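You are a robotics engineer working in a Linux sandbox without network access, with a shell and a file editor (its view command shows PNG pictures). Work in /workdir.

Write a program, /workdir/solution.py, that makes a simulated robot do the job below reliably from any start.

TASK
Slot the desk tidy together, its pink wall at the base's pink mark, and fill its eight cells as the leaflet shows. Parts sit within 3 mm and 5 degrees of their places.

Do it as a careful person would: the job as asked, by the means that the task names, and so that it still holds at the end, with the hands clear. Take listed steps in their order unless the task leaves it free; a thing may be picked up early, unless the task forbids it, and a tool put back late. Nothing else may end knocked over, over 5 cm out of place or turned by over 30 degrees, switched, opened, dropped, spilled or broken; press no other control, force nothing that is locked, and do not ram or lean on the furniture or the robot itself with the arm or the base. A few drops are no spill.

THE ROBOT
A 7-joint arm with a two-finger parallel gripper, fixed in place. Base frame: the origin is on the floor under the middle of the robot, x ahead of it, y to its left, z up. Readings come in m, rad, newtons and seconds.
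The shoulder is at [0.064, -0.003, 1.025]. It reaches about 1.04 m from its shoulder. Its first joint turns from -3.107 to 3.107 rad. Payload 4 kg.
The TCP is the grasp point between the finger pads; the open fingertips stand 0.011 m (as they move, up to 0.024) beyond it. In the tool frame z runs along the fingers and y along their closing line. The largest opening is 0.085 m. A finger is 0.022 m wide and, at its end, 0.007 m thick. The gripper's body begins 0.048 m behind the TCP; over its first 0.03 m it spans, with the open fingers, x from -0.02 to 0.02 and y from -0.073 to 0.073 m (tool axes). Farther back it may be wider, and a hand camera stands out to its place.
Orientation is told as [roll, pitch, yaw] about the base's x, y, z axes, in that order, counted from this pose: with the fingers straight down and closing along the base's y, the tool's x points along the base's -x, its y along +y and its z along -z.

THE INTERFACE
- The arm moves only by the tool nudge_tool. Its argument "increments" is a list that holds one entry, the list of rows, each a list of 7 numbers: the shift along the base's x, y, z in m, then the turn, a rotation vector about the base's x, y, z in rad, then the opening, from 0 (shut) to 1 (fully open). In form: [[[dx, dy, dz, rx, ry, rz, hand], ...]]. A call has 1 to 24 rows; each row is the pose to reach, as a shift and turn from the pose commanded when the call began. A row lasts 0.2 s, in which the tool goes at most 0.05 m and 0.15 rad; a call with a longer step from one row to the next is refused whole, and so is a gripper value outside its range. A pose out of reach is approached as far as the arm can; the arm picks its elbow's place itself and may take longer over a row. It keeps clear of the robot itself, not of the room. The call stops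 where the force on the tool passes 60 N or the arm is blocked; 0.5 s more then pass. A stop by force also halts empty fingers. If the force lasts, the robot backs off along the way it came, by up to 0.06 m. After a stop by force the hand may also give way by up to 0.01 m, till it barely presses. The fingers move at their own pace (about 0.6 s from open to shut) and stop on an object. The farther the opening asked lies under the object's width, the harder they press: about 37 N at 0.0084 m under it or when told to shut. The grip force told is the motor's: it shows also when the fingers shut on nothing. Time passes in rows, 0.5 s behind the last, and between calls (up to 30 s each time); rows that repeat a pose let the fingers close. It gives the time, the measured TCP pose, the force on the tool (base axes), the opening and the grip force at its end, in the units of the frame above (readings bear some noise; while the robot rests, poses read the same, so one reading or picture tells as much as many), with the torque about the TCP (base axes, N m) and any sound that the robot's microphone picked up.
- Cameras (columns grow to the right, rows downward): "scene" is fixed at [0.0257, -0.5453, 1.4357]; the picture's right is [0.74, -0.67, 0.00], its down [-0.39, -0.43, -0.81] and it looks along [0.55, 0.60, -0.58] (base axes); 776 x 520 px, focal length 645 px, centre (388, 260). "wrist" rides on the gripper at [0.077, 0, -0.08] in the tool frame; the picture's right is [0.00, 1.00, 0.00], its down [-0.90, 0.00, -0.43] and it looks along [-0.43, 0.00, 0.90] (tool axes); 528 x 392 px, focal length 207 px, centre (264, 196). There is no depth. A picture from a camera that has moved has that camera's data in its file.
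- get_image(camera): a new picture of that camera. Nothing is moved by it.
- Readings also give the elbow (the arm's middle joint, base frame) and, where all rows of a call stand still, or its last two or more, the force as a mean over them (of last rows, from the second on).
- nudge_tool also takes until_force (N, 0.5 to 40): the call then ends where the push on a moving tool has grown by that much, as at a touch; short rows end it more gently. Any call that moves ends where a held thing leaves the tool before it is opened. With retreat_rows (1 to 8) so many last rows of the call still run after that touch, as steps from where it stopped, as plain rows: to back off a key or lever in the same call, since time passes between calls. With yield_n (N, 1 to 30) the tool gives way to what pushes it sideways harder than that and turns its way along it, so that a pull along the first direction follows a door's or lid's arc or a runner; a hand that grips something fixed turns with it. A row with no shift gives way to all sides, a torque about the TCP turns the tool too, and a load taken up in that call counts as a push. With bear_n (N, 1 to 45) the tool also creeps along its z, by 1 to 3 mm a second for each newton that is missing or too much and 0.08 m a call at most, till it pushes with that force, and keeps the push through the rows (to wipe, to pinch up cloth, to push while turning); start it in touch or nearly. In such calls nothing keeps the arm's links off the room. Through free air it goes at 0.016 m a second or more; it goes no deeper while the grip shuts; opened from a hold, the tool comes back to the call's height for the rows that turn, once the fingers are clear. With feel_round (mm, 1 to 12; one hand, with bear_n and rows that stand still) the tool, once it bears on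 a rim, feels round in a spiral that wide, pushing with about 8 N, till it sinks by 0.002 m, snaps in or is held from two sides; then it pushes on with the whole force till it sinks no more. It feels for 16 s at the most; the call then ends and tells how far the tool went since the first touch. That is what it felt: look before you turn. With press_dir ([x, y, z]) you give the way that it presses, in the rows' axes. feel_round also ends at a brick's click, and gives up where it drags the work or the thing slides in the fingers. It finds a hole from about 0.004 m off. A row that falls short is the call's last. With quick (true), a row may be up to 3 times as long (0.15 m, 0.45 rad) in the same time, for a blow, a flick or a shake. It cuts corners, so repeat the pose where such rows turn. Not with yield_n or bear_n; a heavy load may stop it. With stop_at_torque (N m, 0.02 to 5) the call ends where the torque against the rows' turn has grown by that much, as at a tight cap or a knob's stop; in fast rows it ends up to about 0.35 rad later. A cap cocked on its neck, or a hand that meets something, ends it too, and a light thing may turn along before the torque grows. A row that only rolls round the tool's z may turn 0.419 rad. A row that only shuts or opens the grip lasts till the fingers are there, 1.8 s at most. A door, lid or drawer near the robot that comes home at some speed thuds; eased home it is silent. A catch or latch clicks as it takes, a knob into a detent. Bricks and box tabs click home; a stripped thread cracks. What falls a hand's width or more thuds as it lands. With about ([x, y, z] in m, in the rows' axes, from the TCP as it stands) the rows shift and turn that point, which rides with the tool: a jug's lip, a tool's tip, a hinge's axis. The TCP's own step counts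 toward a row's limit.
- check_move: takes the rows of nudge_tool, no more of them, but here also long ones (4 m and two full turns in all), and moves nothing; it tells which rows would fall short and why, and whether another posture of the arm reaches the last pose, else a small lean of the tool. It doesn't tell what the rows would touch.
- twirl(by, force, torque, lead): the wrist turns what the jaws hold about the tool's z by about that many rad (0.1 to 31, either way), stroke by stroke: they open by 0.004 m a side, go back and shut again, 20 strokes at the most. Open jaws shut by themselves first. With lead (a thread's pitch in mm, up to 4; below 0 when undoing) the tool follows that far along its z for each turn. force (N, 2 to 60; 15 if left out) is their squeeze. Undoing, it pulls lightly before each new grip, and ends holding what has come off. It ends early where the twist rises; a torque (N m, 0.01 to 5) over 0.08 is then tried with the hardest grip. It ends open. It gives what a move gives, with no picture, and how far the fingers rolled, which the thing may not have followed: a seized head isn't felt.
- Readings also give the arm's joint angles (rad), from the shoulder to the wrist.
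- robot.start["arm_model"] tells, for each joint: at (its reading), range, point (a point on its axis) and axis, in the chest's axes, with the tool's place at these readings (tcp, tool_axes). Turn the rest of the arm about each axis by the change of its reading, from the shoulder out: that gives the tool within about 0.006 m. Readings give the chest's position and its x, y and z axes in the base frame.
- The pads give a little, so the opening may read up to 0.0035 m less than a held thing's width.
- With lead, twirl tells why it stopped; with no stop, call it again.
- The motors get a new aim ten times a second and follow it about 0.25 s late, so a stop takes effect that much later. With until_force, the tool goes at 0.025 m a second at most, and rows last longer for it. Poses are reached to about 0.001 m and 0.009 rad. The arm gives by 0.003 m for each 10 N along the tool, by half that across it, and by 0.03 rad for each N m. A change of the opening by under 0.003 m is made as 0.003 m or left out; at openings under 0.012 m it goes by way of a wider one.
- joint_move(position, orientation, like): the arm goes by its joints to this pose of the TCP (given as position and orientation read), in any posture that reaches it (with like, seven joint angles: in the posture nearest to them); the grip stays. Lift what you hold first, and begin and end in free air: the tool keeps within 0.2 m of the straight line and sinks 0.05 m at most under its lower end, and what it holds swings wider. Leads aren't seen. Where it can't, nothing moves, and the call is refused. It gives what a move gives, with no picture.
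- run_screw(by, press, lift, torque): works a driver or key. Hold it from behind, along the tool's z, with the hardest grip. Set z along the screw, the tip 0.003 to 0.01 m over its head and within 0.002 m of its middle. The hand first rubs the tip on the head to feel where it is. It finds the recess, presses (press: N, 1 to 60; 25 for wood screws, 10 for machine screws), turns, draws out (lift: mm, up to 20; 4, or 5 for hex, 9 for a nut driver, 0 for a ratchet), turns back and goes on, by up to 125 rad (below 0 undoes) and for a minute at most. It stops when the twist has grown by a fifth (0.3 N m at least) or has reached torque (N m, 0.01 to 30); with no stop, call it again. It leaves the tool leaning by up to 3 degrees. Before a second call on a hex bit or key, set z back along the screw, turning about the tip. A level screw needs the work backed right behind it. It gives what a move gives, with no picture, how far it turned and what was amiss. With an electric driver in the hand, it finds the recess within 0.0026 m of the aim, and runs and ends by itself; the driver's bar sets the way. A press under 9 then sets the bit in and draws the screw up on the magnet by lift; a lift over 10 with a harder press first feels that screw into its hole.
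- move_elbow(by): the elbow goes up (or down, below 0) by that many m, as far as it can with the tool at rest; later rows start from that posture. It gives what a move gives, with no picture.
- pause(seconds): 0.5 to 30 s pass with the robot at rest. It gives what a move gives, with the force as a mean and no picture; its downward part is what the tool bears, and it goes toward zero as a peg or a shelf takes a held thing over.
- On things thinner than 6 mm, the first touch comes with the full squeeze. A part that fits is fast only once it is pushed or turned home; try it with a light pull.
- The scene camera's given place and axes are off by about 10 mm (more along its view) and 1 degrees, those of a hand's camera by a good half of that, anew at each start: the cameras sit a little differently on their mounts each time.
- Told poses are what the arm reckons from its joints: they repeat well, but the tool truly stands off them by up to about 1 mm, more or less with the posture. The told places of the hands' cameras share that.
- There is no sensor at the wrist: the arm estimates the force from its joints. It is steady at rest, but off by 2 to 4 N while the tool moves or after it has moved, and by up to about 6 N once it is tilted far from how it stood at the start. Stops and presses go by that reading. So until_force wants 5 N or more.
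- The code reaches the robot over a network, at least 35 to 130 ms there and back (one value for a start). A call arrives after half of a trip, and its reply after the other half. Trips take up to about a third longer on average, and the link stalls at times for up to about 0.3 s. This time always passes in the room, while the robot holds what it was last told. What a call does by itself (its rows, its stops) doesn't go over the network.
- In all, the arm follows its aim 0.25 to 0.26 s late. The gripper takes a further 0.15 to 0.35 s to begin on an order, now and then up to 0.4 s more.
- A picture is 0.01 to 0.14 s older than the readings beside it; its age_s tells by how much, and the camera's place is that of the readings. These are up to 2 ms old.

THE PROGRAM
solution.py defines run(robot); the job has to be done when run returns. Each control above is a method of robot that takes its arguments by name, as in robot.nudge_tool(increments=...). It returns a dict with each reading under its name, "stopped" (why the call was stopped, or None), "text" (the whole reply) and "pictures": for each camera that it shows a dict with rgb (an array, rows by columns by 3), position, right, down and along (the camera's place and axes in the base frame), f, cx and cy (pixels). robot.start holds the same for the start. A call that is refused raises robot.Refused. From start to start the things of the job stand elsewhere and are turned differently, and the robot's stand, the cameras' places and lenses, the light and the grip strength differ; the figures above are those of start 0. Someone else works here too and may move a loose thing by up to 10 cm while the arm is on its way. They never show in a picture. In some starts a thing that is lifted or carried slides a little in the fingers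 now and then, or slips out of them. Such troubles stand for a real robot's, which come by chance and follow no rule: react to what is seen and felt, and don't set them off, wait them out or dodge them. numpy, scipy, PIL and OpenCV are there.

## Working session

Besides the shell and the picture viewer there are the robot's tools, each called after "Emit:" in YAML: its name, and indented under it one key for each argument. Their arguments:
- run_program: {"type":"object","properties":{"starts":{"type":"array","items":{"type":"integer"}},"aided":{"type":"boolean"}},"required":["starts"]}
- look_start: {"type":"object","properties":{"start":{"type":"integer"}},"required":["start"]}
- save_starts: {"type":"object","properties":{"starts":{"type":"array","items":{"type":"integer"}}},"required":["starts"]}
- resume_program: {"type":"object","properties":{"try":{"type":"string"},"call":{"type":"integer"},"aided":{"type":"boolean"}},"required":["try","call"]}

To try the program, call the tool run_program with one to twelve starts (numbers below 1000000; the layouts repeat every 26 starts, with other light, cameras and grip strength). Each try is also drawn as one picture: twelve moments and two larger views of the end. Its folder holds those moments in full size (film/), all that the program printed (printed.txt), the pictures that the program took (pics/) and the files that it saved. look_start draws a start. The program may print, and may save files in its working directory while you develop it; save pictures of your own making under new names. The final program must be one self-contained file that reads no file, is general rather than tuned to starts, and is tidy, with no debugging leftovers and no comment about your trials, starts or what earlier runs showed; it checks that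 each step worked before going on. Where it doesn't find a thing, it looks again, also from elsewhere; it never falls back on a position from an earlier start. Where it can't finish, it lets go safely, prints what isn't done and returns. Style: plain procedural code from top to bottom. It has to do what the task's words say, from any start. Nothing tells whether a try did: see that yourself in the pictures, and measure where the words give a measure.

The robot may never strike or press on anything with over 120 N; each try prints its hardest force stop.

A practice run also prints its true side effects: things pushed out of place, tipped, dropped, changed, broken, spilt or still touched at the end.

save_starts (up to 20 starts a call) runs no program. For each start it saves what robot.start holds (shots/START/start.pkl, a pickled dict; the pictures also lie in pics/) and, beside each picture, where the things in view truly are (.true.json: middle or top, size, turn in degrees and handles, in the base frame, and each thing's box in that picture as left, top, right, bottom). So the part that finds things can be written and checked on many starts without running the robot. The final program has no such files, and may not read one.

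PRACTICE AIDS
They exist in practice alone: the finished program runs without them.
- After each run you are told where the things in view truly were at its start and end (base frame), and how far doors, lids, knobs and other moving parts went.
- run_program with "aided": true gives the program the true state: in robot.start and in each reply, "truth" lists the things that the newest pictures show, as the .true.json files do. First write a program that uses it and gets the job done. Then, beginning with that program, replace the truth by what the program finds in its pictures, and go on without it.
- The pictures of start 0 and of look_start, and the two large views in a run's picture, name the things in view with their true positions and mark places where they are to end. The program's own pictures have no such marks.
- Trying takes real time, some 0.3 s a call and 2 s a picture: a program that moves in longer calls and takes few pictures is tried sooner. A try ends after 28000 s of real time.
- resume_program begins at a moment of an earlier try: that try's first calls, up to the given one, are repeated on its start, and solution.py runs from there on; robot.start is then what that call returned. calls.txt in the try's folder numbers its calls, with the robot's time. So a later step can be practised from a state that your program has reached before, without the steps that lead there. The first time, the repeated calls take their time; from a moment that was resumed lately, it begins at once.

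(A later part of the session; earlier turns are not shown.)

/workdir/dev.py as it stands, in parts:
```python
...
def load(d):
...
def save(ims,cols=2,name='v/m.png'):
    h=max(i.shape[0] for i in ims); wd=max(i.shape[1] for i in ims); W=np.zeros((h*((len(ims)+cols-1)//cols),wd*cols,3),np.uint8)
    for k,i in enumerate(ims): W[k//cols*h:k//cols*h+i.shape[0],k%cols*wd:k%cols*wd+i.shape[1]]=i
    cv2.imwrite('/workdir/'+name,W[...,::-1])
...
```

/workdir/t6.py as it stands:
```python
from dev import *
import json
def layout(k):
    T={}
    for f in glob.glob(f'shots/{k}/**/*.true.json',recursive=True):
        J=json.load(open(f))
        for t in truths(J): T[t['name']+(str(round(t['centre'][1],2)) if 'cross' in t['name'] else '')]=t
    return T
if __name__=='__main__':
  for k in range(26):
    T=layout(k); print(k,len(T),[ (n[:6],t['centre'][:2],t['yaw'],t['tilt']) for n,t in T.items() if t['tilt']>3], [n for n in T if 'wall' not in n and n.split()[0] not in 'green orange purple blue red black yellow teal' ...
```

Emit:
run_program:
  starts: [610,611,612,613,614,615,616,617,618,619,620,621]

```text
start 610: the program ran to its end; ended at 793 s after 432 calls; force stops 0; side effects: none; picture: runs/043_start610/film.png
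truly, at the start (base frame, m): long pink wall middle [0.61, 0.345, 0.77], turned -90.0 degrees; long yellow wall middle [0.66, 0.345, 0.776], turned -90.0 degrees; long teal wall middle [0.71, 0.345, 0.782], turned -90.0 degrees; white cross wall middle [0.66, -0.125, 0.779], turned -90.0 degrees; white cross wall middle [0.66, -0.175, 0.779], turned -90.0 degrees; white cross wall middle [0.66, -0.225, 0.779], turned -90.0 degrees; white cross wall middle [0.66, -0.275, 0.779], turned -90.0 degrees; white cross wall middle [0.66, -0.325, 0.779], turned -90.0 degrees; green glue bottle middle [0.391, -0.096, 0.797], turned -25.0 degrees; orange crayon box middle [0.355, 0.258, 0.758], turned -103.0 degrees; purple glitter tube middle [0.427, 0.356, 0.796], turned -95.0 degrees; blue chalk box middle [0.357, -0.319, 0.758], turned -169.0 degrees; red poster paint pot middle [0.442, -0.023, 0.782], turned -87.0 degrees; black clip box middle [0.433, -0.18, 0.782], turned 170.0 degrees; yellow poster paint pot middle [0.534, 0.293, 0.782], turned 21.0 degrees; teal glue stick middle [0.477, 0.219, 0.787], turned -166.0 degrees
truly, at the end (base frame, m): long pink wall middle [0.534, 0.06, 0.776], turned -90.0 degrees; long yellow wall middle [0.582, 0.06, 0.782], turned -90.0 degrees; long teal wall middle [0.63, 0.06, 0.788], turned -90.0 degrees; white cross wall middle [0.582, 0.059, 0.794], turned -90.0 degrees; white cross wall middle [0.582, 0.156, 0.794], turned -90.0 degrees; white cross wall middle [0.583, -0.036, 0.794], turned -90.0 degrees; white cross wall middle [0.582, 0.108, 0.794], turned -90.0 degrees; white cross wall middle [0.582, 0.012, 0.794], turned -90.0 degrees; green glue bottle middle [0.605, 0.132, 0.818], turned -2.0 degrees; orange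 crayon box middle [0.606, 0.084, 0.811], turned 90.0 degrees; purple glitter tube middle [0.605, 0.036, 0.811], turned -88.0 degrees; blue chalk box middle [0.607, -0.013, 0.808], turned 90.0 degrees; red poster paint pot middle [0.556, 0.131, 0.797], turned 43.0 degrees; black clip box middle [0.559, 0.084, 0.797], turned -180.0 degrees; yellow poster paint pot middle [0.558, 0.035, 0.797], turned 41.0 degrees; teal glue stick middle [0.558, -0.013, 0.802], turned 124.0 degrees
The desk tidy is put together and filled.

start 611: the program ran to its end; ended at 717 s after 412 calls; force stops 0; side effects: none; picture: runs/043_start611/film.png
truly, at the start (base frame, m): long pink wall middle [0.61, 0.395, 0.77], turned -90.0 degrees; long yellow wall middle [0.66, 0.395, 0.776], turned -90.0 degrees; long teal wall middle [0.71, 0.395, 0.782], turned -90.0 degrees; white cross wall middle [0.66, -0.075, 0.779], turned -90.0 degrees; white cross wall middle [0.66, -0.125, 0.779], turned -90.0 degrees; white cross wall middle [0.66, -0.175, 0.779], turned -90.0 degrees; white cross wall middle [0.66, -0.225, 0.779], turned -90.0 degrees; white cross wall middle [0.66, -0.275, 0.779], turned -90.0 degrees; green glue bottle middle [0.529, -0.206, 0.803], turned 36.0 degrees; orange crayon box middle [0.484, 0.313, 0.796], turned 85.0 degrees; purple glitter tube middle [0.369, 0.402, 0.758], turned 88.0 degrees; blue chalk box middle [0.439, -0.243, 0.793], turned 32.0 degrees; red poster paint pot middle [0.562, -0.075, 0.782], turned 117.0 degrees; black clip box middle [0.439, -0.093, 0.782], turned 171.0 degrees; yellow poster paint pot middle [0.553, 0.269, 0.782], turned -54.0 degrees; teal glue stick middle [0.371, 0.307, 0.781], turned 15.0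 degrees
truly, at the end (base frame, m): long pink wall middle [0.535, 0.109, 0.776], turned -90.0 degrees; long yellow wall middle [0.583, 0.109, 0.782], turned -90.0 degrees; long teal wall middle [0.631, 0.109, 0.788], turned -90.0 degrees; white cross wall middle [0.584, 0.109, 0.794], turned -90.0 degrees; white cross wall middle [0.583, 0.205, 0.794], turned -90.0 degrees; white cross wall middle [0.584, 0.013, 0.794], turned -90.0 degrees; white cross wall middle [0.584, 0.157, 0.794], turned -90.0 degrees; white cross wall middle [0.583, 0.061, 0.794], turned -90.0 degrees; green glue bottle middle [0.607, 0.18, 0.818], turned 75.0 degrees; orange crayon box middle [0.607, 0.133, 0.811], turned -180.0 degrees; purple glitter tube middle [0.608, 0.084, 0.811], turned -13.0 degrees; blue chalk box middle [0.607, 0.037, 0.808], turned 180.0 degrees; red poster paint pot middle [0.559, 0.181, 0.797], turned 74.0 degrees; black clip box middle [0.561, 0.133, 0.797], turned -180.0 degrees; yellow poster paint pot middle [0.559, 0.085, 0.797], turned -34.0 degrees; teal glue stick middle [0.56, 0.037, 0.802], turned -67.0 degrees
Setback: the yellow wall slipped out of the fingers.
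The desk tidy is put together and filled.

start 612: the program ran to its end; ended at 955 s after 520 calls; force stops 0; side effects: none; picture: runs/043_start612/film.png
truly, at the start (base frame, m): long pink wall middle [0.61, 0.345, 0.77], turned -90.0 degrees; long yellow wall middle [0.66, 0.345, 0.776], turned -90.0 degrees; long teal wall middle [0.71, 0.345, 0.782], turned -90.0 degrees; white cross wall middle [0.66, -0.125, 0.779], turned -90.0 degrees; white cross wall middle [0.66, -0.175, 0.779], turned -90.0 degrees; white cross wall middle [0.66, -0.225, 0.779], turned -90.0 degrees; white cross wall middle [0.66, -0.275, 0.779], turned -90.0 degrees; white cross wall middle [0.66, -0.325, 0.779], turned -90.0 degrees; green glue bottle middle [0.4, -0.288, 0.797], turned 180.0 degrees; orange crayon box middle [0.364, 0.261, 0.758], turned -32.0 degrees; purple glitter tube middle [0.441, 0.314, 0.796], turned -20.0 degrees; blue chalk box middle [0.441, -0.355, 0.793], turned 41.0 degrees; red poster paint pot middle [0.395, -0.211, 0.776], turned 19.0 degrees; black clip box middle [0.561, -0.156, 0.782], turned -79.0 degrees; yellow poster paint pot middle [0.489, 0.42, 0.782], turned -81.0 degrees; teal glue stick middle [0.525, 0.279, 0.787], turned 44.0 degrees
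truly, at the end (base frame, m): long pink wall middle [0.535, 0.06, 0.776], turned -90.0 degrees; long yellow wall middle [0.583, 0.06, 0.782], turned -90.0 degrees; long teal wall middle [0.631, 0.06, 0.788], turned -90.0 degrees; white cross wall middle [0.583, 0.06, 0.794], turned -90.0 degrees; white cross wall middle [0.583, 0.156, 0.794], turned -90.0 degrees; white cross wall middle [0.583, -0.036, 0.794], turned -90.0 degrees; white cross wall middle [0.583, 0.012, 0.794], turned -90.0 degrees; white cross wall middle [0.583, 0.108, 0.794], turned -90.0 degrees; green glue bottle middle [0.607, 0.132, 0.818], turned -133.0 degrees; orange crayon box middle [0.608, 0.083, 0.811], turned 90.0 degrees; purple glitter tube middle [0.606, 0.036, 0.811], turned 1.0 degrees; blue chalk box middle [0.607, -0.012, 0.808], turned 0.0 degrees; red poster paint pot middle [0.559, 0.131, 0.797], turned 178.0 degrees; black clip box middle [0.559, 0.084, 0.797], turned -90.0 degrees; yellow poster paint pot middle [0.559, 0.036, 0.797], turned 178.0 degrees; teal glue stick middle [0.561, -0.013, 0.802], turned 57.0 degrees
Setback: the pink wall slipped out of the fingers.
Setback: the cross wall 4 slipped out of the fingers.
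Setback: there is no room to take the cross wall 5.
Setback: the cross wall 5 slipped out of the fingers.
The desk tidy is put together and filled.

start 613: the program ran to its end; ended at 713 s after 404 calls; force stops 0; side effects: none; picture: runs/043_start613/film.png
truly, at the start (base frame, m): long pink wall middle [0.61, 0.445, 0.77], turned -90.0 degrees; long yellow wall middle [0.66, 0.445, 0.776], turned -90.0 degrees; long teal wall middle [0.71, 0.445, 0.782], turned -90.0 degrees; white cross wall middle [0.66, -0.025, 0.779], turned -90.0 degrees; white cross wall middle [0.66, -0.075, 0.779], turned -90.0 degrees; white cross wall middle [0.66, -0.125, 0.779], turned -90.0 degrees; white cross wall middle [0.66, -0.175, 0.779], turned -90.0 degrees; white cross wall middle [0.66, -0.225, 0.779], turned -90.0 degrees; green glue bottle middle [0.335, 0.04, 0.758], turned -91.0 degrees; orange crayon box middle [0.561, 0.464, 0.796], turned 155.0 degrees; purple glitter tube middle [0.433, 0.505, 0.796], turned -36.0 degrees; blue chalk box middle [0.448, -0.234, 0.793], turned -76.0 degrees; red poster paint pot middle [0.433, -0.158, 0.782], turned 26.0 degrees; black clip box middle [0.454, -0.019, 0.782], turned 43.0 degrees; yellow poster paint pot middle [0.451, 0.389, 0.782], turned -170.0 degrees; teal glue stick middle [0.534, 0.34, 0.787], turned 134.0 degrees
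truly, at the end (base frame, m): long pink wall middle [0.534, 0.159, 0.776], turned -90.0 degrees; long yellow wall middle [0.582, 0.159, 0.782], turned -90.0 degrees; long teal wall middle [0.63, 0.159, 0.788], turned -90.0 degrees; white cross wall middle [0.582, 0.159, 0.794], turned -90.0 degrees; white cross wall middle [0.582, 0.256, 0.794], turned -90.0 degrees; white cross wall middle [0.583, 0.064, 0.794], turned -90.0 degrees; white cross wall middle [0.582, 0.207, 0.794], turned -90.0 degrees; white cross wall middle [0.583, 0.111, 0.794], turned -90.0 degrees; green glue bottle middle [0.606, 0.231, 0.818], turned 88.0 degrees; orange crayon box middle [0.606, 0.184, 0.811], turned 180.0 degrees; purple glitter tube middle [0.606, 0.136, 0.811], turned -35.0 degrees; blue chalk box middle [0.606, 0.088, 0.808], turned 90.0 degrees; red poster paint pot middle [0.558, 0.232, 0.797], turned 176.0 degrees; black clip box middle [0.559, 0.183, 0.797], turned 90.0 degrees; yellow poster paint pot middle [0.558, 0.135, 0.797], turned -164.0 degrees; teal glue stick middle [0.558, 0.087, 0.802], turned 141.0 degrees
The desk tidy is put together and filled.

start 614: the program ran to its end; ended at 649 s after 376 calls; force stops 0; side effects: none; picture: runs/043_start614/film.png
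truly, at the start (base frame, m): long pink wall middle [0.61, 0.395, 0.77], turned -90.0 degrees; long yellow wall middle [0.66, 0.395, 0.776], turned -90.0 degrees; long teal wall middle [0.71, 0.395, 0.782], turned -90.0 degrees; white cross wall middle [0.66, -0.075, 0.779], turned -90.0 degrees; white cross wall middle [0.66, -0.125, 0.779], turned -90.0 degrees; white cross wall middle [0.66, -0.175, 0.779], turned -90.0 degrees; white cross wall middle [0.66, -0.225, 0.779], turned -90.0 degrees; white cross wall middle [0.66, -0.275, 0.779], turned -90.0 degrees; green glue bottle middle [0.436, 0.001, 0.803], turned -21.0 degrees; orange crayon box middle [0.378, 0.395, 0.79], turned 81.0 degrees; purple glitter tube middle [0.486, 0.423, 0.796], turned 92.0 degrees; blue chalk box middle [0.438, -0.277, 0.793], turned -108.0 degrees; red poster paint pot middle [0.456, -0.164, 0.782], turned 32.0 degrees; black clip box middle [0.4, -0.087, 0.779], turned -15.0 degrees; yellow poster paint pot middle [0.506, 0.316, 0.782], turned 27.0 degrees; teal glue stick middle [0.373, 0.291, 0.781], turned 5.0 degrees
truly, at the end (base frame, m): long pink wall middle [0.534, 0.11, 0.776], turned -90.0 degrees; long yellow wall middle [0.583, 0.11, 0.782], turned -90.0 degrees; long teal wall middle [0.631, 0.11, 0.788], turned -90.0 degrees; white cross wall middle [0.583, 0.11, 0.794], turned -90.0 degrees; white cross wall middle [0.582, 0.206, 0.794], turned -90.0 degrees; white cross wall middle [0.583, 0.014, 0.794], turned -90.0 degrees; white cross wall middle [0.583, 0.158, 0.794], turned -90.0 degrees; white cross wall middle [0.583, 0.062, 0.794], turned -90.0 degrees; green glue bottle middle [0.606, 0.182, 0.818], turned -8.0 degrees; orange crayon box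 middle [0.607, 0.134, 0.811], turned 90.0 degrees; purple glitter tube middle [0.607, 0.086, 0.811], turned 96.0 degrees; blue chalk box middle [0.609, 0.037, 0.808], turned 0.0 degrees; red poster paint pot middle [0.558, 0.182, 0.797], turned -179.0 degrees; black clip box middle [0.559, 0.134, 0.797], turned 0.0 degrees; yellow poster paint pot middle [0.56, 0.086, 0.797], turned 40.0 degrees; teal glue stick middle [0.56, 0.038, 0.802], turned -3.0 degrees
The desk tidy is put together and filled.

start 615: the program ran to its end; ended at 654 s after 376 calls; force stops 0; side effects: none; picture: runs/043_start615/film.png
truly, at the start (base frame, m): long pink wall middle [0.61, 0.445, 0.77], turned -90.0 degrees; long yellow wall middle [0.66, 0.445, 0.776], turned -90.0 degrees; long teal wall middle [0.71, 0.445, 0.782], turned -90.0 degrees; white cross wall middle [0.66, -0.025, 0.779], turned -90.0 degrees; white cross wall middle [0.66, -0.075, 0.779], turned -90.0 degrees; white cross wall middle [0.66, -0.125, 0.779], turned -90.0 degrees; white cross wall middle [0.66, -0.175, 0.779], turned -90.0 degrees; white cross wall middle [0.66, -0.225, 0.779], turned -90.0 degrees; green glue bottle middle [0.397, -0.155, 0.797], turned 34.0 degrees; orange crayon box middle [0.432, 0.448, 0.796], turned -35.0 degrees; purple glitter tube middle [0.478, 0.36, 0.796], turned 139.0 degrees; blue chalk box middle [0.647, -0.286, 0.79], turned -47.0 degrees; red poster paint pot middle [0.526, -0.019, 0.782], turned 44.0 degrees; black clip box middle [0.564, -0.185, 0.782], turned -169.0 degrees; yellow poster paint pot middle [0.444, 0.514, 0.782], turned 84.0 degrees; teal glue stick middle [0.532, 0.417, 0.787], turned 3.0 degrees
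truly, at the end (base frame, m): long pink wall middle [0.535, 0.16, 0.776], turned -90.0 degrees; long yellow wall middle [0.583, 0.16, 0.782], turned -90.0 degrees; long teal wall middle [0.631, 0.16, 0.788], turned -90.0 degrees; white cross wall middle [0.583, 0.16, 0.794], turned -90.0 degrees; white cross wall middle [0.583, 0.255, 0.794], turned -90.0 degrees; white cross wall middle [0.583, 0.064, 0.794], turned -90.0 degrees; white cross wall middle [0.583, 0.207, 0.794], turned -90.0 degrees; white cross wall middle [0.583, 0.111, 0.794], turned -90.0 degrees; green glue bottle middle [0.607, 0.231, 0.818], turned 65.0 degrees; orange crayon box middle [0.607, 0.184, 0.811], turned 0.0 degrees; purple glitter tube middle [0.607, 0.136, 0.811], turned 154.0 degrees; blue chalk box middle [0.605, 0.087, 0.808], turned 90.0 degrees; red poster paint pot middle [0.559, 0.231, 0.797], turned -142.0 degrees; black clip box middle [0.559, 0.183, 0.797], turned 180.0 degrees; yellow poster paint pot middle [0.559, 0.136, 0.797], turned 78.0 degrees; teal glue stick middle [0.56, 0.087, 0.802], turned -3.0 degrees
The desk tidy is put together and filled.

start 616: the program ran to its end; ended at 710 s after 404 calls; force stops 0; side effects: none; picture: runs/043_start616/film.png
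truly, at the start (base frame, m): long pink wall middle [0.56, 0.395, 0.77], turned -90.0 degrees; long yellow wall middle [0.61, 0.395, 0.776], turned -90.0 degrees; long teal wall middle [0.66, 0.395, 0.782], turned -90.0 degrees; white cross wall middle [0.61, -0.075, 0.779], turned -90.0 degrees; white cross wall middle [0.61, -0.125, 0.779], turned -90.0 degrees; white cross wall middle [0.61, -0.175, 0.779], turned -90.0 degrees; white cross wall middle [0.61, -0.225, 0.779], turned -90.0 degrees; white cross wall middle [0.61, -0.275, 0.779], turned -90.0 degrees; green glue bottle middle [0.445, -0.096, 0.803], turned -111.0 degrees; orange crayon box middle [0.501, 0.416, 0.796], turned 9.0 degrees; purple glitter tube middle [0.315, 0.474, 0.758], turned 91.0 degrees; blue chalk box middle [0.535, -0.369, 0.787], turned -120.0 degrees; red poster paint pot middle [0.347, -0.239, 0.776], turned -6.0 degrees; black clip box middle [0.383, -0.007, 0.782], turned 177.0 degrees; yellow poster paint pot middle [0.382, 0.341, 0.782], turned -50.0 degrees; teal glue stick middle [0.509, 0.298, 0.787], turned 89.0 degrees
truly, at the end (base frame, m): long pink wall middle [0.484, 0.111, 0.776], turned -90.0 degrees; long yellow wall middle [0.532, 0.111, 0.782], turned -90.0 degrees; long teal wall middle [0.58, 0.111, 0.788], turned -90.0 degrees; white cross wall middle [0.532, 0.111, 0.794], turned -90.0 degrees; white cross wall middle [0.531, 0.207, 0.794], turned -90.0 degrees; white cross wall middle [0.533, 0.015, 0.794], turned -90.0 degrees; white cross wall middle [0.532, 0.159, 0.794], turned -90.0 degrees; white cross wall middle [0.532, 0.063, 0.795], turned -90.0 degrees; green glue bottle middle [0.555, 0.183, 0.818], turned -87.0 degrees; orange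 crayon box middle [0.556, 0.136, 0.811], turned 91.0 degrees; purple glitter tube middle [0.556, 0.088, 0.811], turned -91.0 degrees; blue chalk box middle [0.557, 0.04, 0.808], turned 1.0 degrees; red poster paint pot middle [0.508, 0.183, 0.797], turned 166.0 degrees; black clip box middle [0.508, 0.136, 0.797], turned -179.0 degrees; yellow poster paint pot middle [0.508, 0.087, 0.797], turned -87.0 degrees; teal glue stick middle [0.509, 0.039, 0.802], turned 92.0 degrees
The desk tidy is put together and filled.

start 617: the program ran to its end; ended at 767 s after 429 calls; force stops 0; side effects: none; picture: runs/043_start617/film.png
truly, at the start (base frame, m): long pink wall middle [0.66, 0.345, 0.77], turned -90.0 degrees; long yellow wall middle [0.71, 0.345, 0.776], turned -90.0 degrees; long teal wall middle [0.76, 0.345, 0.782], turned -90.0 degrees; white cross wall middle [0.71, -0.125, 0.779], turned -90.0 degrees; white cross wall middle [0.71, -0.175, 0.779], turned -90.0 degrees; white cross wall middle [0.71, -0.225, 0.779], turned -90.0 degrees; white cross wall middle [0.71, -0.275, 0.779], turned -90.0 degrees; white cross wall middle [0.71, -0.325, 0.779], turned -90.0 degrees; green glue bottle middle [0.524, -0.249, 0.803], turned -4.0 degrees; orange crayon box middle [0.438, 0.325, 0.79], turned -37.0 degrees; purple glitter tube middle [0.609, 0.317, 0.796], turned -41.0 degrees; blue chalk box middle [0.615, -0.423, 0.787], turned 13.0 degrees; red poster paint pot middle [0.457, -0.132, 0.776], turned -59.0 degrees; black clip box middle [0.588, -0.271, 0.782], turned 151.0 degrees; yellow poster paint pot middle [0.411, 0.428, 0.758], turned -90.0 degrees; teal glue stick middle [0.555, 0.224, 0.787], turned 77.0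 degrees
truly, at the end (base frame, m): long pink wall middle [0.584, 0.06, 0.776], turned -90.0 degrees; long yellow wall middle [0.632, 0.06, 0.782], turned -90.0 degrees; long teal wall middle [0.68, 0.06, 0.788], turned 90.0 degrees; white cross wall middle [0.631, 0.06, 0.794], turned -90.0 degrees; white cross wall middle [0.631, 0.156, 0.794], turned -90.0 degrees; white cross wall middle [0.631, -0.036, 0.794], turned -90.0 degrees; white cross wall middle [0.631, 0.108, 0.794], turned -90.0 degrees; white cross wall middle [0.631, 0.012, 0.794], turned -90.0 degrees; green glue bottle middle [0.656, 0.132, 0.818], turned 37.0 degrees; orange crayon box middle [0.656, 0.085, 0.811], turned 0.0 degrees; purple glitter tube middle [0.655, 0.036, 0.811], turned -16.0 degrees; blue chalk box middle [0.656, -0.013, 0.808], turned 0.0 degrees; red poster paint pot middle [0.606, 0.133, 0.797], turned 84.0 degrees; black clip box middle [0.608, 0.083, 0.797], turned 180.0 degrees; yellow poster paint pot middle [0.608, 0.035, 0.797], turned 179.0 degrees; teal glue stick middle [0.609, -0.012, 0.802], turned 94.0 degrees
Setback: the yellow wall slipped out of the fingers.
The desk tidy is put together and filled.

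start 618: the program ran to its end; ended at 650 s after 373 calls; force stops 0; side effects: none; picture: runs/043_start618/film.png
truly, at the start (base frame, m): long pink wall middle [0.56, 0.295, 0.77], turned -90.0 degrees; long yellow wall middle [0.61, 0.295, 0.776], turned -90.0 degrees; long teal wall middle [0.66, 0.295, 0.782], turned -90.0 degrees; white cross wall middle [0.61, -0.175, 0.779], turned -90.0 degrees; white cross wall middle [0.61, -0.225, 0.779], turned -90.0 degrees; white cross wall middle [0.61, -0.275, 0.779], turned -90.0 degrees; white cross wall middle [0.61, -0.325, 0.779], turned -90.0 degrees; white cross wall middle [0.61, -0.375, 0.779], turned -90.0 degrees; green glue bottle middle [0.386, -0.155, 0.803], turned 14.0 degrees; orange crayon box middle [0.523, 0.178, 0.796], turned -176.0 degrees; purple glitter tube middle [0.34, 0.223, 0.79], turned -62.0 degrees; blue chalk box middle [0.406, -0.464, 0.787], turned -167.0 degrees; red poster paint pot middle [0.341, -0.09, 0.776], turned 45.0 degrees; black clip box middle [0.421, -0.273, 0.782], turned -169.0 degrees; yellow poster paint pot middle [0.517, 0.324, 0.782], turned -159.0 degrees; teal glue stick middle [0.381, 0.359, 0.787], turned 71.0 degrees
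truly, at the end (base frame, m): long pink wall middle [0.484, 0.01, 0.776], turned -90.0 degrees; long yellow wall middle [0.532, 0.01, 0.782], turned -90.0 degrees; long teal wall middle [0.58, 0.01, 0.788], turned -90.0 degrees; white cross wall middle [0.532, 0.01, 0.794], turned -90.0 degrees; white cross wall middle [0.532, 0.106, 0.794], turned -90.0 degrees; white cross wall middle [0.532, -0.085, 0.794], turned -90.0 degrees; white cross wall middle [0.532, 0.059, 0.794], turned -90.0 degrees; white cross wall middle [0.532, -0.037, 0.794], turned -90.0 degrees; green glue bottle middle [0.556, 0.082, 0.818], turned 46.0 degrees; orange crayon box middle [0.556, 0.035, 0.811], turned -90.0 degrees; purple glitter tube middle [0.557, -0.012, 0.811], turned -155.0 degrees; blue chalk box middle [0.556, -0.061, 0.808], turned -180.0 degrees; red poster paint pot middle [0.509, 0.083, 0.797], turned -166.0 degrees; black clip box middle [0.509, 0.034, 0.797], turned -90.0 degrees; yellow poster paint pot middle [0.508, -0.013, 0.797], turned -144.0 degrees; teal glue stick middle [0.508, -0.061, 0.802], turned 58.0 degrees
The desk tidy is put together and filled.

start 619: the program ran to its end; ended at 770 s after 420 calls; force stops 0; side effects: none; picture: runs/043_start619/film.png
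truly, at the start (base frame, m): long pink wall middle [0.66, 0.345, 0.77], turned -90.0 degrees; long yellow wall middle [0.71, 0.345, 0.776], turned -90.0 degrees; long teal wall middle [0.76, 0.345, 0.782], turned -90.0 degrees; white cross wall middle [0.71, -0.125, 0.779], turned -90.0 degrees; white cross wall middle [0.71, -0.175, 0.779], turned -90.0 degrees; white cross wall middle [0.71, -0.225, 0.779], turned -90.0 degrees; white cross wall middle [0.71, -0.275, 0.779], turned -90.0 degrees; white cross wall middle [0.71, -0.325, 0.779], turned -90.0 degrees; green glue bottle middle [0.392, -0.119, 0.758], turned 93.0 degrees; orange crayon box middle [0.488, 0.297, 0.796], turned 46.0 degrees; purple glitter tube middle [0.601, 0.422, 0.796], turned -40.0 degrees; blue chalk box middle [0.57, -0.302, 0.793], turned -73.0 degrees; red poster paint pot middle [0.444, -0.25, 0.776], turned 45.0 degrees; black clip box middle [0.594, -0.147, 0.782], turned -92.0 degrees; yellow poster paint pot middle [0.621, 0.274, 0.782], turned 80.0 degrees; teal glue stick middle [0.575, 0.216, 0.787], turned -10.0 degrees
truly, at the end (base frame, m): long pink wall middle [0.585, 0.059, 0.776], turned -90.0 degrees; long yellow wall middle [0.633, 0.06, 0.782], turned -90.0 degrees; long teal wall middle [0.681, 0.06, 0.788], turned 90.0 degrees; white cross wall middle [0.633, 0.06, 0.794], turned -90.0 degrees; white cross wall middle [0.633, 0.156, 0.794], turned -90.0 degrees; white cross wall middle [0.633, -0.036, 0.794], turned -90.0 degrees; white cross wall middle [0.633, 0.108, 0.794], turned -90.0 degrees; white cross wall middle [0.633, 0.012, 0.794], turned -90.0 degrees; green glue bottle middle [0.656, 0.131, 0.818], turned -105.0 degrees; orange crayon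 box middle [0.657, 0.085, 0.811], turned 90.0 degrees; purple glitter tube middle [0.657, 0.036, 0.811], turned -24.0 degrees; blue chalk box middle [0.658, -0.013, 0.808], turned -90.0 degrees; red poster paint pot middle [0.609, 0.131, 0.797], turned 31.0 degrees; black clip box middle [0.61, 0.084, 0.797], turned -90.0 degrees; yellow poster paint pot middle [0.609, 0.035, 0.797], turned 102.0 degrees; teal glue stick middle [0.61, -0.012, 0.802], turned -71.0 degrees
Setback: the teal wall is not where it was.
The desk tidy is put together and filled.

start 620: the program ran to its end; ended at 766 s after 424 calls; force stops 0; side effects: none; picture: runs/043_start620/film.png
truly, at the start (base frame, m): long pink wall middle [0.56, 0.345, 0.77], turned -90.0 degrees; long yellow wall middle [0.61, 0.345, 0.776], turned -90.0 degrees; long teal wall middle [0.66, 0.345, 0.782], turned -90.0 degrees; white cross wall middle [0.61, -0.125, 0.779], turned -90.0 degrees; white cross wall middle [0.61, -0.175, 0.779], turned -90.0 degrees; white cross wall middle [0.61, -0.225, 0.779], turned -90.0 degrees; white cross wall middle [0.61, -0.275, 0.779], turned -90.0 degrees; white cross wall middle [0.61, -0.325, 0.779], turned -90.0 degrees; green glue bottle middle [0.377, -0.06, 0.803], turned 52.0 degrees; orange crayon box middle [0.384, 0.265, 0.796], turned -156.0 degrees; purple glitter tube middle [0.507, 0.291, 0.796], turned -149.0 degrees; blue chalk box middle [0.566, -0.419, 0.787], turned 114.0 degrees; red poster paint pot middle [0.423, -0.145, 0.782], turned 87.0 degrees; black clip box middle [0.507, -0.284, 0.782], turned -117.0 degrees; yellow poster paint pot middle [0.429, 0.425, 0.782], turned 83.0 degrees; teal glue stick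 middle [0.349, 0.333, 0.781], turned -37.0 degrees
truly, at the end (base frame, m): long pink wall middle [0.484, 0.06, 0.776], turned -90.0 degrees; long yellow wall middle [0.532, 0.06, 0.782], turned -90.0 degrees; long teal wall middle [0.58, 0.06, 0.788], turned -90.0 degrees; white cross wall middle [0.532, 0.06, 0.794], turned -90.0 degrees; white cross wall middle [0.532, 0.156, 0.794], turned -90.0 degrees; white cross wall middle [0.533, -0.036, 0.794], turned -90.0 degrees; white cross wall middle [0.532, 0.108, 0.794], turned -90.0 degrees; white cross wall middle [0.533, 0.012, 0.794], turned -90.0 degrees; green glue bottle middle [0.556, 0.132, 0.818], turned 70.0 degrees; orange crayon box middle [0.557, 0.085, 0.811], turned -90.0 degrees; purple glitter tube middle [0.557, 0.036, 0.811], turned -125.0 degrees; blue chalk box middle [0.557, -0.012, 0.808], turned -180.0 degrees; red poster paint pot middle [0.508, 0.132, 0.797], turned -118.0 degrees; black clip box middle [0.509, 0.084, 0.797], turned -90.0 degrees; yellow poster paint pot middle [0.509, 0.035, 0.797], turned 83.0 degrees; teal glue stick middle [0.51, -0.012, 0.802], turned -49.0 degrees
Setback: the blue box slipped out of the fingers.
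The desk tidy is put together and filled.

start 621: the program ran to its end; ended at 1364 s after 369 calls; force stops 0; side effects: none; picture: runs/043_start621/film.png
truly, at the start (base frame, m): long pink wall middle [0.66, 0.395, 0.77], turned -90.0 degrees; long yellow wall middle [0.71, 0.395, 0.776], turned -90.0 degrees; long teal wall middle [0.76, 0.395, 0.782], turned -90.0 degrees; white cross wall middle [0.71, -0.075, 0.779], turned -90.0 degrees; white cross wall middle [0.71, -0.125, 0.779], turned -90.0 degrees; white cross wall middle [0.71, -0.175, 0.779], turned -90.0 degrees; white cross wall middle [0.71, -0.225, 0.779], turned -90.0 degrees; white cross wall middle [0.71, -0.275, 0.779], turned -90.0 degrees; green glue bottle middle [0.589, -0.144, 0.803], turned 169.0 degrees; orange crayon box middle [0.621, 0.374, 0.796], turned -84.0 degrees; purple glitter tube middle [0.506, 0.451, 0.796], turned 140.0 degrees; blue chalk box middle [0.401, -0.279, 0.758], turned -112.0 degrees; red poster paint pot middle [0.507, -0.148, 0.782], turned -111.0 degrees; black clip box middle [0.461, -0.223, 0.78], turned 162.0 degrees; yellow poster paint pot middle [0.613, 0.266, 0.782], turned -111.0 degrees; teal glue stick middle [0.484, 0.274, 0.787], turned 33.0 degrees
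truly, at the end (base frame, m): long pink wall middle [0.66, 0.395, 0.77], turned -90.0 degrees; long yellow wall middle [0.71, 0.395, 0.776], turned -90.0 degrees; long teal wall middle [0.76, 0.395, 0.782], turned -90.0 degrees; white cross wall middle [0.71, -0.075, 0.779], turned -90.0 degrees; white cross wall middle [0.71, -0.125, 0.779], turned -90.0 degrees; white cross wall middle [0.71, -0.175, 0.779], turned -90.0 degrees; white cross wall middle [0.71, -0.225, 0.779], turned -90.0 degrees; white cross wall middle [0.71, -0.275, 0.779], turned -90.0 degrees; green glue bottle middle [0.589, -0.144, 0.803], turned 169.0 degrees; orange crayon box middle [0.621, 0.374, 0.796], turned -84.0 degrees; purple glitter tube middle [0.506, 0.451, 0.796], turned 140.0 degrees; blue chalk box middle [0.401, -0.279, 0.758], turned -112.0 degrees; red poster paint pot middle [0.507, -0.148, 0.782], turned -111.0 degrees; black clip box middle [0.461, -0.223, 0.78], turned 162.0 degrees; yellow poster paint pot middle [0.613, 0.266, 0.782], turned -111.0 degrees; teal glue stick middle [0.484, 0.274, 0.787], turned 33.0 degrees
Setback: the cross wall 1 is not found.
Setback: the cross wall 2 is not found.
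Setback: the cross wall 3 is not found.
Setback: the cross wall 4 is not found.
Setback: the cross wall 5 is not found.
Setback: the purple tube is not found.
Setback: the pink wall is not where it was.
Setback: there is no room to take the pink wall.
Setback: there is no room to take the pink wall.
Setback: there is no room to take the pink wall.
Setback: there is no room to take the pink wall.
Setback: there is no room to take the pink wall.
Setback: there is no room to take the pink wall.
Setback: there is no room to take the pink wall.
Setback: there is no room to take the pink wall.
Setback: there is no room to take the pink wall.
Setback: there is no room to take the pink wall.
Not in place: pink wall, yellow wall, teal wall, cross wall 1, cross wall 2, cross wall 3, cross wall 4, cross wall 5, green bottle, orange box, purple tube, blue box, black box, red pot, yellow pot, teal stick.
```

```bash
cd /workdir; ls runs/043_start621 runs/043_start621/pics | head -40; head -30 runs/043_start621/calls.txt | cut -c1-160; python - <<'E'
from dev import *
F=sorted(glob.glob('runs/043_start621/pics/*_wrist.png'),key=lambda f:int(os.path.basename(f).split('_')[0]))
ims=[]
for f in F[:16]:
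    im=cv2.imread(f)[...,::-1].copy(); cv2.putText(im,os.path.basename(f)[:3],(5,20),0,0.7,(255,255,0),2); ims.append(cv2.resize(im,None,fx=0.75,fy=0.75,interpolation=cv2.INTER_AREA))
save(ims,4)
E
```

```text
runs/043_start621:
calls.txt
film
film.png
pics
printed.txt
solution.py

runs/043_start621/pics:
000_scene.json
000_scene.png
000_wrist.json
000_wrist.png
004_wrist.json
004_wrist.png
007_wrist.json
007_wrist.png
009_wrist.json
009_wrist.png
012_wrist.json
012_wrist.png
014_wrist.json
014_wrist.png
017_wrist.json
017_wrist.png
019_wrist.json
019_wrist.png
022_wrist.json
022_wrist.png
024_wrist.json
024_wrist.png
027_wrist.json
027_wrist.png
029_wrist.json
029_wrist.png
031_wrist.json
031_wrist.png
036_wrist.json
036_wrist.png
039_wrist.json
1 7.2 s joint_move
2 8.7 s nudge_tool
3 8.8 s get_image
4 12.4 s nudge_tool
5 12.5 s get_image
6 16.2 s nudge_tool
7 16.3 s get_image
8 19.2 s nudge_tool
9 19.3 s get_image
10 22.6 s nudge_tool
11 22.7 s get_image
12 26.2 s nudge_tool
13 26.3 s get_image
14 29.5 s nudge_tool
15 29.6 s get_image
16 31.8 s nudge_tool
17 31.9 s get_image
18 34.9 s nudge_tool
19 35.0 s get_image
20 38.3 s nudge_tool
21 38.4 s get_image
22 40.6 s nudge_tool
23 40.7 s get_image
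24 43.1 s nudge_tool
25 43.2 s get_image
26 56.3 s nudge_tool
27 57.4 s nudge_tool
28 61.3 s nudge_tool
29 61.4 s get_image
30 65.0 s nudge_tool
```

View /workdir/v/m.png

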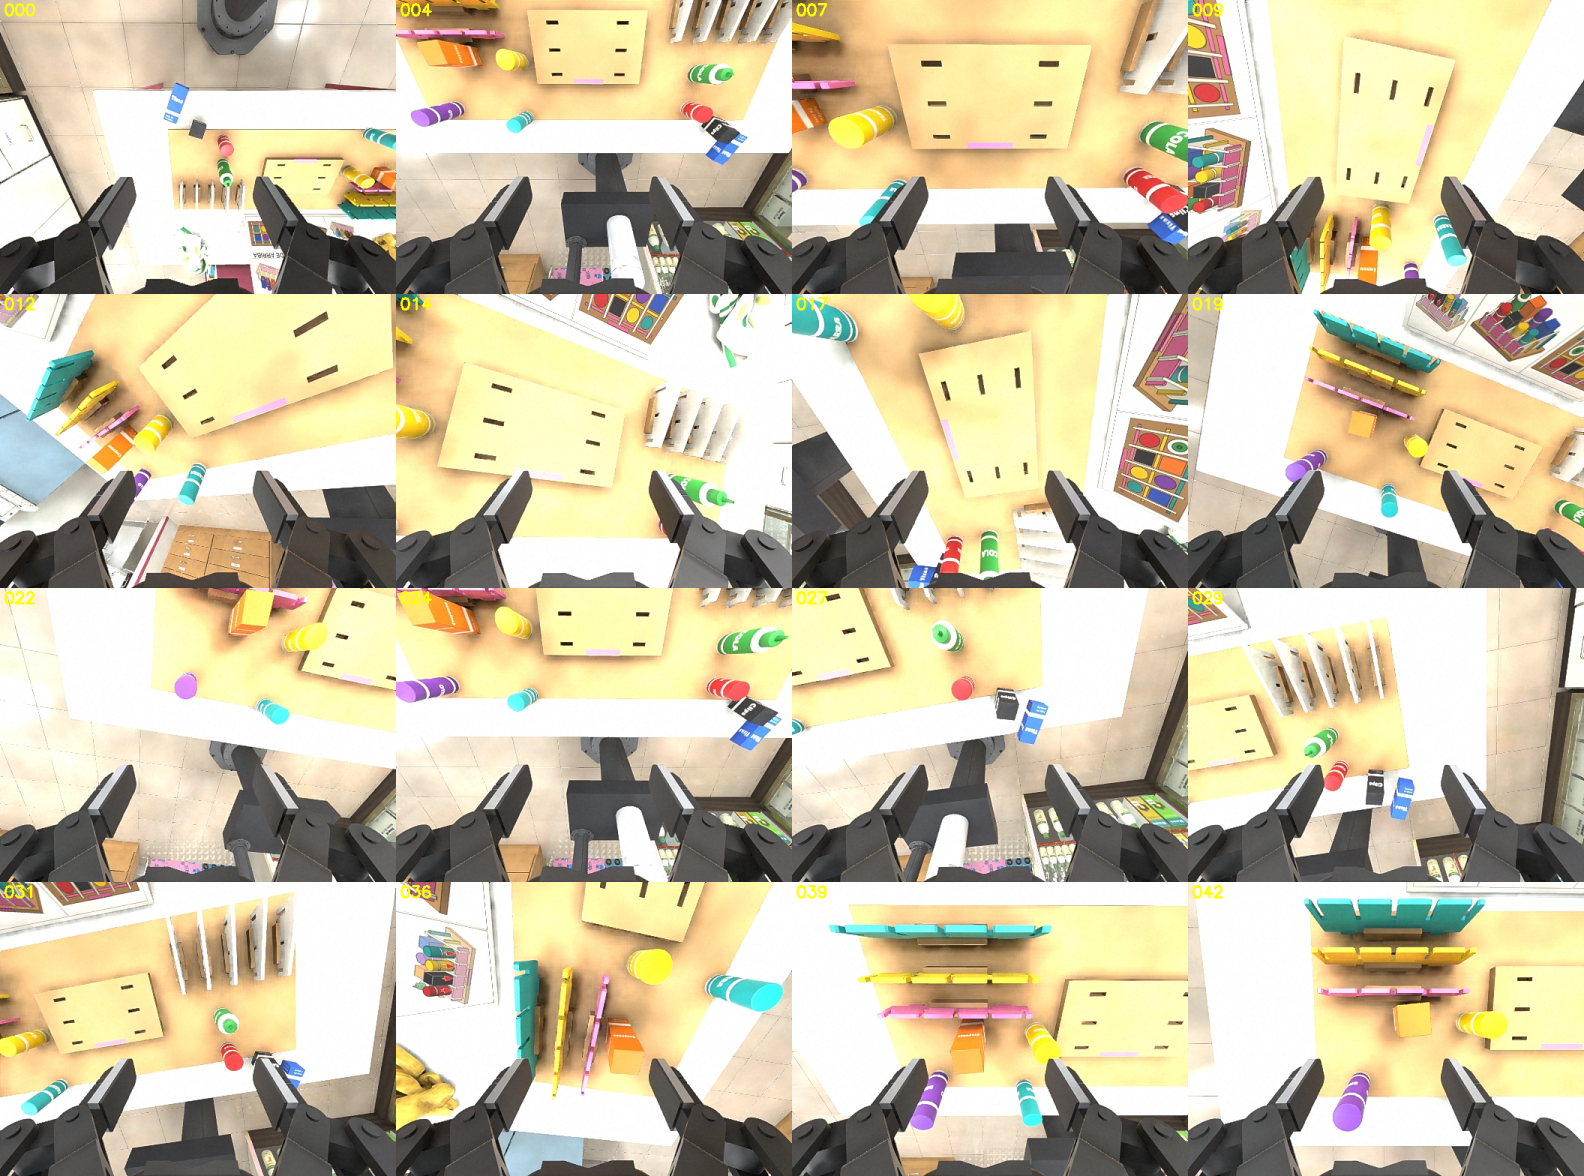

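```bash
cd /workdir && python - <<'E'
from dev import *
for d in sorted(glob.glob('runs/04[0-3]_*')+glob.glob('runs/039_*')+glob.glob('runs/033_*')+glob.glob('runs/026_*')):
    F=sorted(glob.glob(d+'/pics/*_wrist.png'),key=lambda f:int(os.path.basename(f).split('_')[0]))
    im=cv2.imread(F[2])[...,::-1]
    print(d[5:],np.median(im[90:130,220:300].reshape(-1,3),0).astype(int),round((im[:250]>=250).all(2).mean(),2),end=' | ')
E
ls shots | wc -l; ls shots/0 shots/0/pics
```

```text
026_start200 [136 103  67] 0.0 | 026_start201 [150 116  74] 0.0 | 026_start202 [137 111  74] 0.0 | 026_start203 [131 108  74] 0.0 | 026_start204 [146 113  71] 0.0 | 026_start205 [157 112  66] 0.0 | 026_start206 [122 100  69] 0.0 | 026_start207 [137 109  72] 0.0 | 026_start209 [154 119  78] 0.0 | 026_start213 [162 127  81] 0.0 | 026_start214 [156 128  89] 0.0 | 026_start216 [130 107  72] 0.0 | 033_start300 [151 114  71] 0.0 | 033_start301 [171 135  83] 0.0 | 033_start302 [141 107  69] 0.0 | 033_start303 [148 128  89] 0.0 | 033_start304 [181 143  88] 0.0 | 033_start305 [171 132  86] 0.0 | 033_start306 [126 100  64] 0.0 | 033_start307 [145 114  71] 0.0 | 033_start308 [175 131  80] 0.0 | 033_start309 [152 114  72] 0.0 | 033_start310 [153 126  87] 0.0 | 033_start311 [123  98  63] 0.0 | 039_start500 [134 103  66] 0.0 | 039_start501 [172 137  87] 0.0 | 039_start502 [151 115  77] 0.0 | 039_start503 [196 161 109] 0.0 | 039_start504 [138 111  76] 0.0 | 039_start505 [157 128  82] 0.0 | 039_start506 [158 129  86] 0.0 | 039_start507 [165 135  91] 0.0 | 039_start508 [145 118  81] 0.0 | 039_start509 [143 109  69] 0.0 | 039_start510 [186 145  90] 0.0 | 039_start511 [157 126  81] 0.0 | 040_start413 [150 114  71] 0.0 | 040_start414 [153 120  74] 0.0 | 040_start415 [166 132  86] 0.0 | 040_start416 [132 107  72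] 0.0 | 040_start417 [175 148 102] 0.0 | 040_start418 [139 104  65] 0.0 | 040_start419 [119  95  64] 0.0 | 040_start420 [134 106  69] 0.0 | 041_start421 [162 123  76] 0.0 | 041_start422 [127  95  60] 0.0 | 041_start423 [206 159 105] 0.0 | 041_start424 [128 102  68] 0.0 | 041_start425 [133 108  71] 0.0 | 041_start426 [162 131  89] 0.0 | 041_start427 [128 103  70] 0.0 | 041_start428 [154 122  77] 0.0 | 042_start429 [144 113  77] 0.0 | 042_start430 [127  99  62] 0.0 | 042_start431 [137 108  72] 0.0 | 042_start432 [152 115  72] 0.0 | 042_start433 [142 111  70] 0.0 | 042_start434 [144 115  75] 0.0 | 043_start610 [175 138  84] 0.0 | 043_start611 [175 134  82] 0.0 | 043_start612 [130 106  70] 0.0 | 043_start613 [135 107  71] 0.0 | 043_start614 [135 106  66] 0.0 | 043_start615 [167 128  81] 0.0 | 043_start616 [148 121  81] 0.0 | 043_start617 [157 127  84] 0.0 | 043_start618 [160 128  83] 0.0 | 043_start619 [132 102  64] 0.0 | 043_start620 [150 119  77] 0.0 | 043_start621 [255 239 164] 0.01 | 26
shots/0:
pics
start.pkl

shots/0/pics:
000_scene.json
000_scene.png
000_scene.true.json
000_wrist.json
000_wrist.png
000_wrist.true.json
```

Emit:
save_starts:
  starts: [700,701,702,703,704,705,706,707,708,709,710,711,712,713,714,715,716,717,718,719]

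```text
shots/700: start.pkl, pics/000_scene.true.json, pics/000_wrist.true.json
shots/701: start.pkl, pics/000_scene.true.json, pics/000_wrist.true.json
shots/702: start.pkl, pics/000_scene.true.json, pics/000_wrist.true.json
shots/703: start.pkl, pics/000_scene.true.json, pics/000_wrist.true.json
shots/704: start.pkl, pics/000_scene.true.json, pics/000_wrist.true.json
shots/705: start.pkl, pics/000_scene.true.json, pics/000_wrist.true.json
shots/706: start.pkl, pics/000_scene.true.json, pics/000_wrist.true.json
shots/707: start.pkl, pics/000_scene.true.json, pics/000_wrist.true.json
shots/708: start.pkl, pics/000_scene.true.json, pics/000_wrist.true.json
shots/709: start.pkl, pics/000_scene.true.json, pics/000_wrist.true.json
shots/710: start.pkl, pics/000_scene.true.json, pics/000_wrist.true.json
shots/711: start.pkl, pics/000_scene.true.json, pics/000_wrist.true.json
shots/712: start.pkl, pics/000_scene.true.json, pics/000_wrist.true.json
shots/713: start.pkl, pics/000_scene.true.json, pics/000_wrist.true.json
shots/714: start.pkl, pics/000_scene.true.json, pics/000_wrist.true.json
shots/715: start.pkl, pics/000_scene.true.json, pics/000_wrist.true.json
shots/716: start.pkl, pics/000_scene.true.json, pics/000_wrist.true.json
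shots/717: start.pkl, pics/000_scene.true.json, pics/000_wrist.true.json
shots/718: start.pkl, pics/000_scene.true.json, pics/000_wrist.true.json
shots/719: start.pkl, pics/000_scene.true.json, pics/000_wrist.true.json
```

```bash
cd /workdir && cat > l1.py <<'E'
from dev import *
import json
def matcol(p,T):
    pk=[t for t in T if t['name']=='long pink wall']
    return pk
from t6 import layout
def wood(k,cam):
    d=pickle.load(open(f'shots/{k}/start.pkl','rb')); p=d['pictures'][cam]; T=layout(k%26); pk=T['long pink wall']['centre']; bx,by=pk[0]-0.025,pk[1]-0.285
    P=np.array([(bx+x,by+y,0.761) for x in np.linspace(-.05,.05,7) for y in np.linspace(-.05,.05,7)]+[(bx+x,by+y,0.746) for x in np.linspace(-.14,.14,7) for y in np.linspace(-.4,.4,15)])-p['position']
    A=np.array([p['right'],p['down'],p['along']]); L=P@A.T; px=(L[:,:2]/L[:,2:]*p['f']+[p['cx'],p['cy']]).astype(int); H,W=p['rgb'].shape[:2]
    ok=(L[:,2]>0)&(px[:,0]>=0)&(px[:,0]<W)&(px[:,1]>=0)&(px[:,1]<(H if cam=='scene' else 230)); c=p['rgb'][px[ok,1],px[ok,0]].astype(float)
    c=c[(c[:,0]>1.3*c[:,2])&(c[:,1]>1.1*c[:,2])&(c[:,1]<2*c[:,2])]
    return np.median(c,0).astype(int) if len(c)>3 else np.zeros(3,int),int(p['rgb'].mean())
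if __name__=='__main__':
  for k in sorted(int(x) for x in os.listdir('shots')):
    if k>=int(sys.argv[1]): print(k,k%26,*wood(k,'wrist'),*wood(k,'scene'))
E
python l1.py 0; cat runs/043_start621/pics/000_wrist.json; python - <<'E'
from dev import *
for c in ('wrist','scene'):
    print(cv2.imread(f'runs/043_start621/pics/000_{c}.png').mean())
save([cv2.imread(f)[...,::-1] for f in ('runs/043_start621/pics/000_scene.png','shots/23/pics/000_scene.png','runs/043_start621/pics/000_wrist.png','shots/23/pics/000_wrist.png')],2)
E
```

```text
0 0 [138 104  69] 84 [133 107  72] 109
1 1 [138 109  72] 100 [129  99  66] 89
2 2 [132 101  64] 88 [144 107  69] 95
3 3 [124 101  66] 80 [150 125  87] 109
4 4 [153 132  94] 129 [169 134  87] 124
5 5 [118  95  67] 86 [130 104  74] 110
6 6 [122  95  61] 89 [147 123  82] 103
7 7 [0 0 0] 68 [113  89  57] 96
8 8 [131 110  75] 104 [129 114  80] 112
9 9 [160 129  83] 114 [160 130  82] 111
10 10 [111  84  51] 70 [128 100  63] 84
11 11 [151 128  89] 122 [163 135  88] 117
12 12 [180 140  88] 115 [142 113  71] 106
13 13 [173 133  84] 100 [149 104  62] 103
14 14 [117  95  63] 90 [113  92  60] 87
15 15 [172 138  87] 136 [142 111  68] 107
16 16 [157 127  83] 97 [158 130  86] 104
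17 17 [174 139  87] 111 [177 143  91] 121
18 18 [150 117  78] 96 [135 108  72] 102
19 19 [151 119  78] 108 [125 102  68] 90
20 20 [149 121  78] 106 [144 115  70] 111
21 21 [0 0 0] 93 [138 104  68] 92
22 22 [158 126  79] 112 [146 115  73] 105
23 23 [148 116  71] 102 [145 108  65] 95
24 24 [0 0 0] 104 [180 137  88] 112
25 25 [160 129  90] 127 [157 129  87] 117
700 24 [0 0 0] 107 [187 151 100] 136
701 25 [152 121  80] 106 [154 118  77] 106
702 0 [157 122  78] 108 [156 130  85] 120
703 1 [127 100  65] 82 [157 125  83] 111
704 2 [164 131  85] 122 [151 117  74] 111
705 3 [137 116  78] 104 [158 118  72] 114
706 4 [137 110  72] 97 [147 119  79] 117
707 5 [134 104  69] 87 [136 106  71] 100
708 6 [154 128  89] 122 [168 141  97] 128
709 7 [144 115  76] 99 [126 100  65] 88
710 8 [135 107  71] 86 [137 105  70] 104
711 9 [156 128  90] 111 [113  94  67] 96
712 10 [127  93  56] 84 [135 106  67] 98
713 11 [149 124  80] 102 [128 103  68] 105
714 12 [132 111  75] 93 [160 124  79] 116
715 13 [130 102  67] 95 [136 111  74] 100
716 14 [157 123  79] 110 [137 106  67] 97
717 15 [132 106  70] 104 [128 101  66] 98
718 16 [134 108  73] 100 [135 107  71] 98
719 17 [144 120  81] 105 [144 120  81] 113
{"position": [0.323, -0.2283, 1.1729], "right": [0.0001, 1.0, -0.0011], "down": [0.9024, 0.0003, 0.4309], "along": [0.4309, -0.001, -0.9024], "f": 207.1, "cx": 264.0, "cy": 196.0, "age_s": 0.12}186.27456484487735
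110.34945231958763
```

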